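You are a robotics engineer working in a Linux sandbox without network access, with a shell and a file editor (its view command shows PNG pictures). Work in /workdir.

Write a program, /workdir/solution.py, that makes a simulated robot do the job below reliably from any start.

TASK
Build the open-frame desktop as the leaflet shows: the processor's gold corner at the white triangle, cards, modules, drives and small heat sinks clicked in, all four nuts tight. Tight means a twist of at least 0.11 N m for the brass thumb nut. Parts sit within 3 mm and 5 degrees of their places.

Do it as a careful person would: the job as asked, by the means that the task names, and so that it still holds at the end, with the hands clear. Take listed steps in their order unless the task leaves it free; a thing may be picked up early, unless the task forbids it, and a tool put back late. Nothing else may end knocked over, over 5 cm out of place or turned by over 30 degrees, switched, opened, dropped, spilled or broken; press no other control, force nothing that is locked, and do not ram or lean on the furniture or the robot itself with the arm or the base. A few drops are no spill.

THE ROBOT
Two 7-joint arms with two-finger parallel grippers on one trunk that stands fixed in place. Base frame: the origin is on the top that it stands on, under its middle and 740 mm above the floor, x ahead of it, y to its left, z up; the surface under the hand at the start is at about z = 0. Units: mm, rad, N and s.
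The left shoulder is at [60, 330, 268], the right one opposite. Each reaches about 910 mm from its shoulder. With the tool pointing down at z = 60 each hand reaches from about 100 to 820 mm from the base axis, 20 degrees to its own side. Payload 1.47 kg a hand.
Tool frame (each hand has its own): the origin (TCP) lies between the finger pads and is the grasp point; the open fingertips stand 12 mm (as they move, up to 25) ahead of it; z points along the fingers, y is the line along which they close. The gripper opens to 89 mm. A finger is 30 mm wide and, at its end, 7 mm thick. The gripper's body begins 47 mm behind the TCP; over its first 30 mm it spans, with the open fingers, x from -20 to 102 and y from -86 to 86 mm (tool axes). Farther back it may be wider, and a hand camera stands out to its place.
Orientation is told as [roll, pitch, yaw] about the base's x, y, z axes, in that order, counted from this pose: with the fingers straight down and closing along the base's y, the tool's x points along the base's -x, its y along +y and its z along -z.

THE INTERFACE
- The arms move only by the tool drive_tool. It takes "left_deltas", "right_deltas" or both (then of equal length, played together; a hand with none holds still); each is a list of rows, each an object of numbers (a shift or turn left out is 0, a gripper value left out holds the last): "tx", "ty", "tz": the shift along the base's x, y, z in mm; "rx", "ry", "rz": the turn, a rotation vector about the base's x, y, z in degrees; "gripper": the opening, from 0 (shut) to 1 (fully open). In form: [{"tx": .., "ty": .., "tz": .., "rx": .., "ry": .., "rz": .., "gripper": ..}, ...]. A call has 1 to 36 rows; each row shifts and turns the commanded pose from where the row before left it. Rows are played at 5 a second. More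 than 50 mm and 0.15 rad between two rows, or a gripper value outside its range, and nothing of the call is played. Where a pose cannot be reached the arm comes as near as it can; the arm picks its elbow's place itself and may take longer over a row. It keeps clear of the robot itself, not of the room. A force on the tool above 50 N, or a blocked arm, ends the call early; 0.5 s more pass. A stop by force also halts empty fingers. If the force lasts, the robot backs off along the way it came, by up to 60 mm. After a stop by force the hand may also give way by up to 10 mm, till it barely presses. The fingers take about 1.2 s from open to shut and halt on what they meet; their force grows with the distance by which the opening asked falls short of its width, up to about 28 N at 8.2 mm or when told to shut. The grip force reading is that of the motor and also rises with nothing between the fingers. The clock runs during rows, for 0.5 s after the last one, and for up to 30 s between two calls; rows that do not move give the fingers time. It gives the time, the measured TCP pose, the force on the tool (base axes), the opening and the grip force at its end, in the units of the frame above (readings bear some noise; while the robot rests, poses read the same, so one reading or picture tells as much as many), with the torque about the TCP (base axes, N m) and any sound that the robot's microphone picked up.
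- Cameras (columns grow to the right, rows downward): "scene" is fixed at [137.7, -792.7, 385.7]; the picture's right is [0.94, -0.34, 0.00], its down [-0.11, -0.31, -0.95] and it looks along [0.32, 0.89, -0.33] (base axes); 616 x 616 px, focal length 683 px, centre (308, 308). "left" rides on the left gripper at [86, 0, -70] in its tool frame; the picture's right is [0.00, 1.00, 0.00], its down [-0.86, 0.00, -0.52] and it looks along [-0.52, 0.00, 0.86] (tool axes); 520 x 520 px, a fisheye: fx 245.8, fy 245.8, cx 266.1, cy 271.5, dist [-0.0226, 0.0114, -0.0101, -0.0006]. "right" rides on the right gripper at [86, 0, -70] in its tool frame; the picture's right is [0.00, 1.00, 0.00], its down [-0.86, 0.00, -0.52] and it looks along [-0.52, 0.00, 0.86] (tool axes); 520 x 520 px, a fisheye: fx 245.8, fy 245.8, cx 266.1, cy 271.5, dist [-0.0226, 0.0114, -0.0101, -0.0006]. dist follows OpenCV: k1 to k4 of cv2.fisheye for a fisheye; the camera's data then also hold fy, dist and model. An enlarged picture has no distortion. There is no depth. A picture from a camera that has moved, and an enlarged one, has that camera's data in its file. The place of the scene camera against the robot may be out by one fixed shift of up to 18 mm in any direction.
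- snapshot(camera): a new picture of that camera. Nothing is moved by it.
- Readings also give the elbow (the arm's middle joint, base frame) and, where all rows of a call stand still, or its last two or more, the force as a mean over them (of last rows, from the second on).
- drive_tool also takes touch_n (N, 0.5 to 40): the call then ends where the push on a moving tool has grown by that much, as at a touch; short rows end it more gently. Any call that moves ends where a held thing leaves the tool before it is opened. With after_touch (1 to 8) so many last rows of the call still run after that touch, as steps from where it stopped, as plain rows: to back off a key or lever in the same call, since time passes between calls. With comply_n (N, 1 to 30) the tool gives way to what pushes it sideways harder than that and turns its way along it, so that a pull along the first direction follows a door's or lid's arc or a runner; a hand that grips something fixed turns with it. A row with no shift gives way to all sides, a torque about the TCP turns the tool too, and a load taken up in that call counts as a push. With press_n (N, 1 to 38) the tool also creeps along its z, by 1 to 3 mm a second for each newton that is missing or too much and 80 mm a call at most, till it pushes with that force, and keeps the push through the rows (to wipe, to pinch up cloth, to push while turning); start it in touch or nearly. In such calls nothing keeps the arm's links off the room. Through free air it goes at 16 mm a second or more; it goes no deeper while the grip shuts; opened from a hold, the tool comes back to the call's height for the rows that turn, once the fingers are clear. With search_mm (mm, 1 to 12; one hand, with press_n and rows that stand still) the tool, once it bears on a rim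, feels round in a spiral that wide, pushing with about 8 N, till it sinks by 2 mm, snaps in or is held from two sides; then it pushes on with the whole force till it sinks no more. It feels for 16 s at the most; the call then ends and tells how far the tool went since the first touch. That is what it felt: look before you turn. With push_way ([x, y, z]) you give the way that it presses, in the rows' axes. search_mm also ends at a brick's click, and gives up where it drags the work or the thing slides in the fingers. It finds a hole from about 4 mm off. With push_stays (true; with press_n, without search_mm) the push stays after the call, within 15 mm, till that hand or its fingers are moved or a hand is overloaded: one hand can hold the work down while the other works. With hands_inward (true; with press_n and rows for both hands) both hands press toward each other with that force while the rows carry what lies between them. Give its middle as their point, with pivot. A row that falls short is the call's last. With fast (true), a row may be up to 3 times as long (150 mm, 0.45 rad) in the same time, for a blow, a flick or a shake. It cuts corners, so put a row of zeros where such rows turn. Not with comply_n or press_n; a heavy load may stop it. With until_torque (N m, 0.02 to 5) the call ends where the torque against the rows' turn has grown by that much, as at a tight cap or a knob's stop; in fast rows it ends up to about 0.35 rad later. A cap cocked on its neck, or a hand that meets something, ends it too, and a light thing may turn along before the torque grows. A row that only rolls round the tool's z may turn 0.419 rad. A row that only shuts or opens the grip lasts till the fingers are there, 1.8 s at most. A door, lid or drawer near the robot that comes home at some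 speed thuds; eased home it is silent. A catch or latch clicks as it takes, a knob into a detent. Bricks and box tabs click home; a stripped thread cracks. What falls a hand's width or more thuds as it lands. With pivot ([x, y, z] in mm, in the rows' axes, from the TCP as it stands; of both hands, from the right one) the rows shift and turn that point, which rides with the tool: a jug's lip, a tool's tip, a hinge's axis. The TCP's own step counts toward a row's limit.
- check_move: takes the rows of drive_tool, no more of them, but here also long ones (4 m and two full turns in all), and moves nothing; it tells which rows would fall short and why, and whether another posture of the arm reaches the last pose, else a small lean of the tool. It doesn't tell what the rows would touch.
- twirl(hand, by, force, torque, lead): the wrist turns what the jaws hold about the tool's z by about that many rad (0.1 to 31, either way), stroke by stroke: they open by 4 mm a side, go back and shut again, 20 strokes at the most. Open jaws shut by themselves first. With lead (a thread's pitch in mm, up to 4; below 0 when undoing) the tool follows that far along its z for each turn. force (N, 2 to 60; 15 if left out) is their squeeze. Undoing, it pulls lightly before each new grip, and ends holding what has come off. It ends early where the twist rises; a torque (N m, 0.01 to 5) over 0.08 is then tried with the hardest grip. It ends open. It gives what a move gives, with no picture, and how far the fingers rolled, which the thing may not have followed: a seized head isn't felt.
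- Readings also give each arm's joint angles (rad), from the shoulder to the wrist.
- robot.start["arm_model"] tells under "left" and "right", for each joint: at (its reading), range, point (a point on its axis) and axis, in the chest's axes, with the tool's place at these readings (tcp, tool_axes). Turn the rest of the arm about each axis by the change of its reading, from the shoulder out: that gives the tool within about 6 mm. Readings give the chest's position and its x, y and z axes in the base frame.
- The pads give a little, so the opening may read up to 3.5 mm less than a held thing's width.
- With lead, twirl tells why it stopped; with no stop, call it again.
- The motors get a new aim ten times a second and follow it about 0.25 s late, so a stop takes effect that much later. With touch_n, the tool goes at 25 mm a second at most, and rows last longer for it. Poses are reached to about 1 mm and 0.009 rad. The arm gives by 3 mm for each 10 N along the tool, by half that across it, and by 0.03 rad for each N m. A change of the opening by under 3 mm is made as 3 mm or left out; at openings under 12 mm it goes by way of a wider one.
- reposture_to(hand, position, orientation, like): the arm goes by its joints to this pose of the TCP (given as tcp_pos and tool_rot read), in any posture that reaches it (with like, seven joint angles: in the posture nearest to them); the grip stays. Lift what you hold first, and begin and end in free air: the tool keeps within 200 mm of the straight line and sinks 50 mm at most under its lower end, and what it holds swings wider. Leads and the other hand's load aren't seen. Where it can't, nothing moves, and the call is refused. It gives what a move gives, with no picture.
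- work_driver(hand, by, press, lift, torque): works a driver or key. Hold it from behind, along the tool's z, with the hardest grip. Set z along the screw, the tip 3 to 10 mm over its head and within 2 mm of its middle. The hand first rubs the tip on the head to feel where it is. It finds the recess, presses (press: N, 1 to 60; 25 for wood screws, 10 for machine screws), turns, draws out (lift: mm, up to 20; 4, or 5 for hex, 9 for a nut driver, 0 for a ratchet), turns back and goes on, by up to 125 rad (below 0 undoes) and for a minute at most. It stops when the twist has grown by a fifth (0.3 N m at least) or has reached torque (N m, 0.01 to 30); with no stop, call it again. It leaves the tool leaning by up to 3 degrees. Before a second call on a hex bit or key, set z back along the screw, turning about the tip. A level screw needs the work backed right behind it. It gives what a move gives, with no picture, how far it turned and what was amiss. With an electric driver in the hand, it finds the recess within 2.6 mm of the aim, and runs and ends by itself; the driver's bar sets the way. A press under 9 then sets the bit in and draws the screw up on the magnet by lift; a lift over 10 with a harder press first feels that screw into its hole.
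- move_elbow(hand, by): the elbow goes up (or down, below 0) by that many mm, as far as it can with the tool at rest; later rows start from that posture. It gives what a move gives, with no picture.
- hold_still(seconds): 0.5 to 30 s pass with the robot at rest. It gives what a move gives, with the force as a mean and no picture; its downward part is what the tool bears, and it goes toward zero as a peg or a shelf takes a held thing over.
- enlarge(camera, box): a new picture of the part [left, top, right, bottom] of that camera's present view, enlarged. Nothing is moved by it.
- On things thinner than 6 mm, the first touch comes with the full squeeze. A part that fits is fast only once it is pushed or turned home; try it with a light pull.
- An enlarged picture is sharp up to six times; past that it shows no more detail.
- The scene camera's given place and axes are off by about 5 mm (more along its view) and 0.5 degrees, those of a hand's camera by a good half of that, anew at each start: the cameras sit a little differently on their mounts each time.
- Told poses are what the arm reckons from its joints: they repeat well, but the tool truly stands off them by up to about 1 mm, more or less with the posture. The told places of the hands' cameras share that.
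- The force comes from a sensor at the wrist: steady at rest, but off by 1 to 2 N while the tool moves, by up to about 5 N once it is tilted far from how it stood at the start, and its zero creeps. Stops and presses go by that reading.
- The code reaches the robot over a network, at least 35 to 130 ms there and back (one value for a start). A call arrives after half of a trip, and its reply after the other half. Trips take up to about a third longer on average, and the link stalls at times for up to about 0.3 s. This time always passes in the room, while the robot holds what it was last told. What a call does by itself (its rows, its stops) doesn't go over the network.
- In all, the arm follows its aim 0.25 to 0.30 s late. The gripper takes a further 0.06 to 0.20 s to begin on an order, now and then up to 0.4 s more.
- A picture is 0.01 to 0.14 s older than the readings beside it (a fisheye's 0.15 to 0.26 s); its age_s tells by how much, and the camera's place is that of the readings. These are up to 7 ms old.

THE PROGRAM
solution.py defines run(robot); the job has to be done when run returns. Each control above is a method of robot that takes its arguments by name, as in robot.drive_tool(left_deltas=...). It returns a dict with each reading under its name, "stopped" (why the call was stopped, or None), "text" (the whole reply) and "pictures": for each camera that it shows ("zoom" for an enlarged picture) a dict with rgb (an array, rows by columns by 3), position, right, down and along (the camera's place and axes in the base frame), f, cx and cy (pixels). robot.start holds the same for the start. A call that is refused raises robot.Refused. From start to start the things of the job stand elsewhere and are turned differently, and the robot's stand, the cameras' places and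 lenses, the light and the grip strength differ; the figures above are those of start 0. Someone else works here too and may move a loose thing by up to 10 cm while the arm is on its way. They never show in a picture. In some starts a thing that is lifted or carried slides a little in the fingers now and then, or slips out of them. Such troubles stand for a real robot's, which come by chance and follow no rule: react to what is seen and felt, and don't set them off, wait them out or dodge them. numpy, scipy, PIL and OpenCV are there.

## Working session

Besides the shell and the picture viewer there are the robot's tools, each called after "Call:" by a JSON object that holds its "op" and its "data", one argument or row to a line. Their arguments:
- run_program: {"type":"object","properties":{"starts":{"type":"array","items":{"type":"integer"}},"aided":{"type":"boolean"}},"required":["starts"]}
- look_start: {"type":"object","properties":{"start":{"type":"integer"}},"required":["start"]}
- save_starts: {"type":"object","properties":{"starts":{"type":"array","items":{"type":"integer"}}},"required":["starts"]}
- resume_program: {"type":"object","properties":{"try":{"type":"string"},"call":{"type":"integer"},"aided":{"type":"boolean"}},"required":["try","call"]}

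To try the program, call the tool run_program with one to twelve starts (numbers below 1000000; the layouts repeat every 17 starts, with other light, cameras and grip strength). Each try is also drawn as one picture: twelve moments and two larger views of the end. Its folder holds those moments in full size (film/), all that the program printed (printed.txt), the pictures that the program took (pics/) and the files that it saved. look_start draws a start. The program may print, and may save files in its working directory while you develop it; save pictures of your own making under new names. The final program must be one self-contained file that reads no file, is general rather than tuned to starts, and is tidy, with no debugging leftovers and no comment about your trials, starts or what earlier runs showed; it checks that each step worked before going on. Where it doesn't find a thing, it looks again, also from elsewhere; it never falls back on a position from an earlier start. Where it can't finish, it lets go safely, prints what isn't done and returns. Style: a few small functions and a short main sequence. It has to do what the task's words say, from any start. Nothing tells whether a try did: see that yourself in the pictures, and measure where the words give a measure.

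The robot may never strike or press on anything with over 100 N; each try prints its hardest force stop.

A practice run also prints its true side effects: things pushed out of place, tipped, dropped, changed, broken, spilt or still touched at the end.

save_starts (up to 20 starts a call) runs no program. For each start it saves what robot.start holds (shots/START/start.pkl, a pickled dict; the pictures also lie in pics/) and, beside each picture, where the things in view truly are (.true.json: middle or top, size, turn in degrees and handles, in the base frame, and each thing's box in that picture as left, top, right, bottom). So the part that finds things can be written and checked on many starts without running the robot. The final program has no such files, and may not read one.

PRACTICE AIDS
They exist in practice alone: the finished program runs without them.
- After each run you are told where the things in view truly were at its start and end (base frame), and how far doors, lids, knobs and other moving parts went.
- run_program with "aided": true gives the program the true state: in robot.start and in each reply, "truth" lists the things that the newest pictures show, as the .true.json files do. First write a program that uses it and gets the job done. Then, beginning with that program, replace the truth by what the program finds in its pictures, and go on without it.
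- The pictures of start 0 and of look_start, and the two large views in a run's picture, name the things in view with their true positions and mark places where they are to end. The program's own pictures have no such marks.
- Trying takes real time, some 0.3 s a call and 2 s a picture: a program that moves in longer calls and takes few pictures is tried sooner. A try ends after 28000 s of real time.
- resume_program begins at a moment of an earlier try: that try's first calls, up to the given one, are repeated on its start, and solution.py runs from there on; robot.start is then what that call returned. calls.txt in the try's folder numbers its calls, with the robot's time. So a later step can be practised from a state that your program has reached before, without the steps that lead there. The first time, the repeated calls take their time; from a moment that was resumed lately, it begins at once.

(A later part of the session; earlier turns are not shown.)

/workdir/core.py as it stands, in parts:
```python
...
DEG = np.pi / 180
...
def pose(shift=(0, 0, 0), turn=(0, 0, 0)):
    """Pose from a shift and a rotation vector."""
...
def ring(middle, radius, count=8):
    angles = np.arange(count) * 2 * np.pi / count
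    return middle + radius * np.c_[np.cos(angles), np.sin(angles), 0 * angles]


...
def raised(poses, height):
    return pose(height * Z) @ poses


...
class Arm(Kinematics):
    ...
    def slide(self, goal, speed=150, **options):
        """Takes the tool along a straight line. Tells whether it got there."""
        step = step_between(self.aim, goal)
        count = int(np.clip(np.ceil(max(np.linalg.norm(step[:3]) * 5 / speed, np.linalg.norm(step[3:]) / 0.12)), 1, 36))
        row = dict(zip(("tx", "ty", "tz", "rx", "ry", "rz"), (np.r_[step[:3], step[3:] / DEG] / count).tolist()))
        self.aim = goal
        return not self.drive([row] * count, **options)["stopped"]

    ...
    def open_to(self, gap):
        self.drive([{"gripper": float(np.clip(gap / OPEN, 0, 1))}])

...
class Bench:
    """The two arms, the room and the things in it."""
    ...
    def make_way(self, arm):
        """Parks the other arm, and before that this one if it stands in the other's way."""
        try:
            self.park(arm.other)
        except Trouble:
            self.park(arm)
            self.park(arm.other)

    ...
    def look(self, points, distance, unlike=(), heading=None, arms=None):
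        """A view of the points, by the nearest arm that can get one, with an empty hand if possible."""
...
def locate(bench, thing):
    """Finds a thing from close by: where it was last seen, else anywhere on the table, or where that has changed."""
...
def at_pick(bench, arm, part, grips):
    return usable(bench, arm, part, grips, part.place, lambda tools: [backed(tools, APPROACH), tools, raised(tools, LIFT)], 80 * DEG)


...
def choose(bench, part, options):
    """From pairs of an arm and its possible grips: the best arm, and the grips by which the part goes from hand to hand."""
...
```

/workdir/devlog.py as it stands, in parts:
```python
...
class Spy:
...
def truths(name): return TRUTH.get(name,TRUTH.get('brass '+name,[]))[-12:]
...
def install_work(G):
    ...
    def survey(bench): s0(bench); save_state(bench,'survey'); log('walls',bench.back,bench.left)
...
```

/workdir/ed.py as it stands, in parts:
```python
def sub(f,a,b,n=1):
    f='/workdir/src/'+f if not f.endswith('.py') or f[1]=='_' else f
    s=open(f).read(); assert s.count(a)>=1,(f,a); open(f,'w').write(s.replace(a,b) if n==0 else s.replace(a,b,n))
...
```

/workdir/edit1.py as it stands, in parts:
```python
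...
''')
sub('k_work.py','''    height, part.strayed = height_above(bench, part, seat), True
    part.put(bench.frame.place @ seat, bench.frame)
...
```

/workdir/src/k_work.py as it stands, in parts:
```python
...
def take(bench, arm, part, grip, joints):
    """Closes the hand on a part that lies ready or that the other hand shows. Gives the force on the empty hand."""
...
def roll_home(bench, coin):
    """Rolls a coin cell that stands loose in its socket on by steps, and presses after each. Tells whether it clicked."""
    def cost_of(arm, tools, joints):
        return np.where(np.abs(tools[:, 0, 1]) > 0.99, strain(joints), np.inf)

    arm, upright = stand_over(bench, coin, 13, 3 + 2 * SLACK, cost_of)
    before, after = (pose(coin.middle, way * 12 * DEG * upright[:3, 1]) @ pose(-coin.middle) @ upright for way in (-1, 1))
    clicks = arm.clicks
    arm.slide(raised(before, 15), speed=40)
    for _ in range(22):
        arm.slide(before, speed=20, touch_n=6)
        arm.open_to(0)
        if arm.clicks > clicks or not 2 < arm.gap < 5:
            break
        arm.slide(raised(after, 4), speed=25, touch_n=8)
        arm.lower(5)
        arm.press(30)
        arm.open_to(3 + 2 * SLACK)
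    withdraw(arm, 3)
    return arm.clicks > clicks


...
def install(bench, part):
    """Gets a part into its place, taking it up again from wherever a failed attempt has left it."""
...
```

```bash
cd /workdir && python3 - <<'EOF'
from ed import *
sub('k_work.py','arm.slide(raised(after, 4), speed=25, touch_n=8)','arm.slide(raised(after, 1.5), speed=25, touch_n=8)')
EOF
cat > exp_coin2.py <<'EOF'
import sys; sys.path.insert(0,'/workdir')
import devlog
def run(robot):
    devlog.install(globals()); devlog.install_work(globals())
    robot=devlog.Spy(robot); bench=Bench(robot); survey(bench); coin=bench.parts[13]; log=devlog.log
    dice=np.random.default_rng(); 
    def tilt(arm):
        robot.snapshot(camera=arm.side); t=devlog.truths('coin cell'); return t[-1][1]['tilt'] if t else None, t[-1][1]['centre'] if t else None
    def roll(arm,centre,deg):
        home=arm.aim; ax=home[:3,1]
        arm.open_to(11); arm.slide(pose(centre,-deg/2*DEG*ax)@pose(-centre)@home); arm.open_to(0)
        arm.slide(pose(centre,deg/2*DEG*ax)@pose(-centre)@home); arm.open_to(11); arm.slide(home); arm.open_to(0)
    locate(bench,coin)
    arm,(grip,*_)=choose(bench,coin,[(a,at_pick(bench,a,coin,coin.grips)[0]) for a in bench.arms])
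    _,joints=at_pick(bench,arm,coin,grip); bench.make_way(arm); take(bench,arm,coin,grip,joints[0]); arm.held=None
    c=coin.middle; way=dice.choice([-1,1])
    for _ in range(dice.integers(2,5)): roll(arm,c,13*way)
    print('rolled',tilt(arm))
    arm.held=coin; arm.slide(raised(arm.place,60),speed=40)
    install(bench,coin)
    v=bench.look(ring(coin.middle,20,8),230); print(coin.done,tilt(v.station[0]),np.round(coin.middle,1))
EOF
python3 build.py exp_coin2.py
```

```text
(no output)
```

Call:
{"op": "run_program", "data": {
  "starts": [109,104,105,107,111,113],
  "aided": true
}}

```text
start 109: the program ran to its end; ended at 329 s after 222 calls; force stops 0; side effects: none; picture: runs/034_start109/film.png
truly, at the start (base frame, mm): computer frame middle [328.0, 122.0, 40.0], turned -87.0 degrees; processor middle [365.0, -185.0, 20.0], turned -82.0 degrees; processor cooler middle [268.0, -265.0, 13.0], turned -93.0 degrees; cooler fan middle [48.0, -107.0, 8.0], turned 56.0 degrees; network card middle [267.0, 553.0, 12.0], turned 70.0 degrees; graphics card middle [406.0, 443.0, 11.0], turned -25.0 degrees; memory stick middle [295.0, 409.0, 26.0], turned -90.0 degrees; memory stick middle [295.0, 365.0, 26.0], turned -90.0 degrees; teal disk drive middle [467.0, -304.0, 61.0], turned -82.0 degrees; orange disk drive middle [423.0, -310.0, 61.0], turned -82.0 degrees; purple disk drive middle [378.0, -316.0, 61.0], turned -82.0 degrees; power module middle [549.0, -180.0, 7.0], turned 15.0 degrees; flash module middle [441.0, -184.0, 30.0], turned -82.0 degrees; coin cell middle [433.0, -140.0, 18.0], turned -82.0 degrees; chipset heat sink middle [122.0, -262.0, 7.0], turned -95.0 degrees; regulator heat sink middle [240.0,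 -344.0, 8.0], turned 104.0 degrees
truly, at the end (base frame, mm): computer frame middle [328.0, 122.0, 40.0], turned -87.0 degrees; processor middle [365.0, -184.0, 20.0], turned -82.0 degrees; processor cooler middle [268.0, -265.0, 13.0], turned -93.0 degrees; cooler fan middle [48.0, -107.0, 8.0], turned 56.0 degrees; network card middle [267.0, 553.0, 12.0], turned 70.0 degrees; graphics card middle [406.0, 443.0, 11.0], turned -25.0 degrees; memory stick middle [295.0, 409.0, 26.0], turned -90.0 degrees; memory stick middle [295.0, 365.0, 26.0], turned -90.0 degrees; teal disk drive middle [467.0, -303.0, 61.0], turned -82.0 degrees; orange disk drive middle [423.0, -310.0, 61.0], turned -82.0 degrees; purple disk drive middle [378.0, -316.0, 61.0], turned -82.0 degrees; power module middle [549.0, -180.0, 7.0], turned 15.0 degrees; flash module middle [441.0, -184.0, 30.0], turned -82.0 degrees; coin cell middle [233.0, 258.0, 34.0], turned -87.0 degrees; chipset heat sink middle [122.0, -262.0, 7.0], turned -95.0 degrees; regulator heat sink middle [240.0, -344.0, 8.0], turned 104.0 degrees
rolled (62, [436.0, -139.0, 18.0])
True (8, [233.0, 258.0, 34.0]) [231.9 258.7  34.8]

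start 104: the program ran to its end; ended at 414 s after 299 calls; force stops 0; side effects: pressed on window blind with the arm or base; picture: runs/034_start104/film.png
truly, at the start (base frame, mm): computer frame middle [375.0, 140.0, 40.0], turned -90.0 degrees; processor middle [449.0, -175.0, 20.0], turned -84.0 degrees; processor cooler middle [323.0, -92.0, 13.0], turned 160.0 degrees; cooler fan middle [309.0, -223.0, 8.0], turned -89.0 degrees; network card middle [256.0, 507.0, 44.0], turned -101.0 degrees; graphics card middle [352.0, 459.0, 11.0], turned 16.0 degrees; memory stick middle [224.0, 417.0, 26.0], turned -101.0 degrees; memory stick middle [216.0, 373.0, 26.0], turned -101.0 degrees; teal disk drive middle [548.0, -297.0, 61.0], turned -84.0 degrees; orange disk drive middle [503.0, -302.0, 61.0], turned -84.0 degrees; purple disk drive middle [459.0, -307.0, 61.0], turned -84.0 degrees; power module middle [525.0, -222.0, 29.0], turned -84.0 degrees; flash module middle [525.0, -177.0, 30.0], turned -84.0 degrees; coin cell middle [519.0, -132.0, 18.0], turned -84.0 degrees; chipset heat sink middle [117.0, -242.0, 7.0], turned -120.0 degrees; regulator heat sink middle [367.0, -346.0, 8.0], turned 148.0 degrees
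truly, at the end (base frame, mm): computer frame middle [375.0, 142.0, 40.0], turned -91.0 degrees; processor middle [449.0, -176.0, 20.0], turned -84.0 degrees; processor cooler middle [323.0, -92.0, 13.0], turned 160.0 degrees; cooler fan middle [309.0, -223.0, 8.0], turned -89.0 degrees; network card middle [256.0, 507.0, 44.0], turned -101.0 degrees; graphics card middle [352.0, 459.0, 11.0], turned 16.0 degrees; memory stick middle [224.0, 417.0, 26.0], turned -101.0 degrees; memory stick middle [216.0, 373.0, 26.0], turned -101.0 degrees; teal disk drive middle [548.0, -298.0, 61.0], turned -84.0 degrees; orange disk drive middle [504.0, -303.0, 61.0], turned -84.0 degrees; purple disk drive middle [459.0, -308.0, 61.0], turned -84.0 degrees; power module middle [525.0, -223.0, 29.0], turned -84.0 degrees; flash module middle [525.0, -178.0, 30.0], turned -84.0 degrees; coin cell middle [288.0, 285.0, 34.0], turned -90.0 degrees; chipset heat sink middle [117.0, -242.0, 7.0], turned -120.0 degrees; regulator heat sink middle [367.0, -346.0, 8.0], turned 148.0 degrees
rolled (63, [519.0, -133.0, 18.0])
True (9, [288.0, 285.0, 34.0]) [286.9 282.3  34.3]

start 105: the program ran to its end; ended at 552 s after 413 calls; force stops 0; side effects: pressed on window blind with the arm or base; picture: runs/034_start105/film.png
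truly, at the start (base frame, mm): computer frame middle [380.0, 85.0, 40.0], turned -89.0 degrees; processor middle [448.0, -238.0, 20.0], turned -78.0 degrees; processor cooler middle [298.0, -209.0, 13.0], turned 8.0 degrees; cooler fan middle [112.0, 38.0, 8.0], turned -106.0 degrees; network card middle [439.0, 491.0, 12.0], turned 1.0 degrees; graphics card middle [343.0, 407.0, 44.0], turned -90.0 degrees; memory stick middle [345.0, 359.0, 26.0], turned -90.0 degrees; memory stick middle [345.0, 315.0, 26.0], turned -90.0 degrees; teal disk drive middle [558.0, -350.0, 61.0], turned -78.0 degrees; orange disk drive middle [513.0, -360.0, 61.0], turned -78.0 degrees; purple disk drive middle [469.0, -369.0, 61.0], turned -78.0 degrees; power module middle [527.0, -278.0, 29.0], turned -78.0 degrees; flash module middle [523.0, -233.0, 30.0], turned -78.0 degrees; coin cell middle [513.0, -189.0, 18.0], turned -78.0 degrees; chipset heat sink middle [179.0, -300.0, 7.0], turned -160.0 degrees; regulator heat sink middle [349.0, -314.0, 8.0], turned -82.0 degrees
truly, at the end (base frame, mm): computer frame middle [380.0, 86.0, 40.0], turned -89.0 degrees; processor middle [449.0, -238.0, 20.0], turned -78.0 degrees; processor cooler middle [298.0, -209.0, 13.0], turned 8.0 degrees; cooler fan middle [112.0, 38.0, 8.0], turned -106.0 degrees; network card middle [439.0, 491.0, 12.0], turned 1.0 degrees; graphics card middle [343.0, 407.0, 44.0], turned -90.0 degrees; memory stick middle [345.0, 359.0, 26.0], turned -90.0 degrees; memory stick middle [345.0, 315.0, 26.0], turned -90.0 degrees; teal disk drive middle [558.0, -350.0, 61.0], turned -78.0 degrees; orange disk drive middle [514.0, -359.0, 61.0], turned -78.0 degrees; purple disk drive middle [470.0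, -368.0, 61.0], turned -78.0 degrees; power module middle [528.0, -278.0, 29.0], turned -78.0 degrees; flash module middle [524.0, -232.0, 30.0], turned -78.0 degrees; coin cell middle [291.0, 226.0, 34.0], turned -89.0 degrees; chipset heat sink middle [179.0, -300.0, 7.0], turned -160.0 degrees; regulator heat sink middle [349.0, -314.0, 8.0], turned -82.0 degrees
rolled (57, [515.0, -188.0, 18.0])
True (7, [291.0, 226.0, 34.0]) [289.1 226.7  34.1]

start 107: the program ran to its end; ended at 758 s after 460 calls; force stops 0; side effects: none; picture: runs/034_start107/film.png
truly, at the start (base frame, mm): computer frame middle [296.0, 230.0, 40.0], turned -87.0 degrees; processor middle [447.0, -81.0, 20.0], turned -87.0 degrees; processor cooler middle [336.0, -149.0, 13.0], turned -86.0 degrees; cooler fan middle [133.0, -199.0, 8.0], turned 121.0 degrees; network card middle [470.0, 629.0, 44.0], turned -90.0 degrees; graphics card middle [454.0, 582.0, 44.0], turned -91.0 degrees; memory stick middle [455.0, 535.0, 26.0], turned -90.0 degrees; memory stick middle [455.0, 491.0, 26.0], turned -90.0 degrees; teal disk drive middle [540.0, -208.0, 61.0], turned -87.0 degrees; orange disk drive middle [495.0, -210.0, 61.0], turned -87.0 degrees; purple disk drive middle [450.0, -213.0, 61.0], turned -87.0 degrees; power module middle [576.0, -150.0, 10.0], turned 43.0 degrees; flash module middle [522.0, -87.0, 30.0], turned -87.0 degrees; coin cell middle [519.0, -42.0, 18.0], turned -87.0 degrees; chipset heat sink middle [249.0, -253.0, 7.0], turned 57.0 degrees; regulator heat sink middle [369.0, -252.0, 8.0], turned -147.0 degrees
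truly, at the end (base frame, mm): computer frame middle [296.0, 229.0, 40.0], turned -87.0 degrees; processor middle [447.0, -81.0, 20.0], turned -87.0 degrees; processor cooler middle [336.0, -149.0, 13.0], turned -86.0 degrees; cooler fan middle [133.0, -199.0, 8.0], turned 121.0 degrees; network card middle [470.0, 629.0, 44.0], turned -90.0 degrees; graphics card middle [454.0, 582.0, 44.0], turned -91.0 degrees; memory stick middle [455.0, 535.0, 26.0], turned -90.0 degrees; memory stick middle [455.0, 491.0, 26.0], turned -90.0 degrees; teal disk drive middle [540.0, -208.0, 61.0], turned -87.0 degrees; orange disk drive middle [495.0, -210.0, 61.0], turned -87.0 degrees; purple disk drive middle [450.0, -213.0, 61.0], turned -87.0 degrees; power module middle [576.0, -150.0, 10.0], turned 44.0 degrees; flash module middle [522.0, -86.0, 30.0], turned -87.0 degrees; coin cell middle [182.0, 335.0, 23.0], turned -120.0 degrees; chipset heat sink middle [249.0, -253.0, 7.0], turned 57.0 degrees; regulator heat sink middle [369.0, -252.0, 8.0], turned -147.0 degrees
rolled (35, [521.0, -41.0, 18.0])
coin cell: the coin cell is not home
coin cell: the fingers missed the coin cell
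coin cell: the fingers missed the coin cell
coin cell: the fingers missed the coin cell
coin cell: the fingers missed the coin cell
coin cell: the fingers missed the coin cell
coin cell: the fingers missed the coin cell
coin cell: the fingers missed the coin cell
FAILED coin cell
True (90, [182.0, 335.0, 23.0]) [190.8 344.2  21.9]

start 111: the program ran to its end; ended at 329 s after 218 calls; force stops 0; side effects: none; picture: runs/034_start111/film.png
truly, at the start (base frame, mm): computer frame middle [329.0, 121.0, 40.0], turned -83.0 degrees; processor middle [430.0, -145.0, 20.0], turned -90.0 degrees; processor cooler middle [113.0, -135.0, 13.0], turned 9.0 degrees; cooler fan middle [239.0, -125.0, 8.0], turned -82.0 degrees; network card middle [387.0, 514.0, 19.0], turned -55.0 degrees; graphics card middle [383.0, 450.0, 44.0], turned -88.0 degrees; memory stick middle [387.0, 402.0, 26.0], turned -87.0 degrees; memory stick middle [389.0, 358.0, 26.0], turned -87.0 degrees; teal disk drive middle [515.0, -277.0, 61.0], turned -90.0 degrees; orange disk drive middle [470.0, -277.0, 61.0], turned -90.0 degrees; purple disk drive middle [425.0, -277.0, 61.0], turned -90.0 degrees; power module middle [589.0, -184.0, 7.0], turned 4.0 degrees; flash module middle [505.0, -155.0, 30.0], turned -90.0 degrees; coin cell middle [504.0, -110.0, 18.0], turned -90.0 degrees; chipset heat sink middle [251.0, -304.0, 7.0], turned -73.0 degrees; regulator heat sink middle [316.0, -333.0, 8.0], turned 77.0 degrees
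truly, at the end (base frame, mm): computer frame middle [329.0, 121.0, 40.0], turned -83.0 degrees; processor middle [430.0, -144.0, 20.0], turned -90.0 degrees; processor cooler middle [113.0, -135.0, 13.0], turned 9.0 degrees; cooler fan middle [239.0, -125.0, 8.0], turned -82.0 degrees; network card middle [387.0, 514.0, 19.0], turned -55.0 degrees; graphics card middle [383.0, 450.0, 44.0], turned -88.0 degrees; memory stick middle [387.0, 402.0, 26.0], turned -87.0 degrees; memory stick middle [389.0, 358.0, 26.0], turned -87.0 degrees; teal disk drive middle [515.0, -276.0, 61.0], turned -90.0 degrees; orange disk drive middle [470.0, -276.0, 61.0], turned -90.0 degrees; purple disk drive middle [425.0, -276.0, 61.0], turned -90.0 degrees; power module middle [589.0, -184.0, 7.0], turned 4.0 degrees; flash module middle [505.0, -154.0, 30.0], turned -90.0 degrees; coin cell middle [226.0, 252.0, 36.0], turned -82.0 degrees; chipset heat sink middle [251.0, -304.0, 7.0], turned -73.0 degrees; regulator heat sink middle [316.0, -333.0, 8.0], turned 77.0 degrees
rolled (63, [506.0, -109.0, 18.0])
True (12, [226.0, 252.0, 36.0]) [222.4 252.   34.2]

start 113: the program ran to its end; ended at 788 s after 527 calls; force stops 0; side effects: none; picture: runs/034_start113/film.png
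truly, at the start (base frame, mm): computer frame middle [304.0, 192.0, 40.0], turned -87.0 degrees; processor middle [462.0, -116.0, 20.0], turned -111.0 degrees; processor cooler middle [96.0, -193.0, 13.0], turned 101.0 degrees; cooler fan middle [288.0, -96.0, 8.0], turned -54.0 degrees; network card middle [354.0, 571.0, 13.0], turned 22.0 degrees; graphics card middle [261.0, 520.0, 44.0], turned -95.0 degrees; memory stick middle [258.0, 472.0, 26.0], turned -95.0 degrees; memory stick middle [254.0, 429.0, 26.0], turned -95.0 degrees; teal disk drive middle [495.0, -270.0, 61.0], turned -111.0 degrees; orange disk drive middle [453.0, -254.0, 61.0], turned -111.0 degrees; purple disk drive middle [411.0, -238.0, 61.0], turned -111.0 degrees; power module middle [508.0, -192.0, 29.0], turned -111.0 degrees; flash module middle [529.0, -152.0, 30.0], turned -111.0 degrees; coin cell middle [544.0, -110.0, 18.0], turned -111.0 degrees; chipset heat sink middle [136.0, -268.0, 7.0], turned -62.0 degrees; regulator heat sink middle [323.0, -267.0, 11.0], turned -71.0 degrees
truly, at the end (base frame, mm): computer frame middle [304.0, 192.0, 40.0], turned -87.0 degrees; processor middle [463.0, -116.0, 20.0], turned -111.0 degrees; processor cooler middle [96.0, -193.0, 13.0], turned 101.0 degrees; cooler fan middle [288.0, -96.0, 8.0], turned -54.0 degrees; network card middle [354.0, 571.0, 13.0], turned 22.0 degrees; graphics card middle [261.0, 520.0, 44.0], turned -95.0 degrees; memory stick middle [258.0, 472.0, 26.0], turned -95.0 degrees; memory stick middle [254.0, 429.0, 26.0], turned -95.0 degrees; teal disk drive middle [495.0, -270.0, 61.0], turned -111.0 degrees; orange disk drive middle [453.0, -254.0, 61.0], turned -111.0 degrees; purple disk drive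 middle [411.0, -237.0, 61.0], turned -111.0 degrees; power module middle [509.0, -192.0, 29.0], turned -111.0 degrees; flash module middle [530.0, -152.0, 30.0], turned -111.0 degrees; coin cell middle [204.0, 329.0, 39.0], turned -87.0 degrees; chipset heat sink middle [136.0, -268.0, 7.0], turned -62.0 degrees; regulator heat sink middle [323.0, -267.0, 11.0], turned -71.0 degrees
rolled (45, [545.0, -110.0, 18.0])
coin cell: the coin cell is not home
coin cell: the fingers missed the coin cell
coin cell: no grip gets the coin cell into its place
FAILED coin cell
True (30, [204.0, 329.0, 39.0]) [ 104.5 -185.1   25.1]
```

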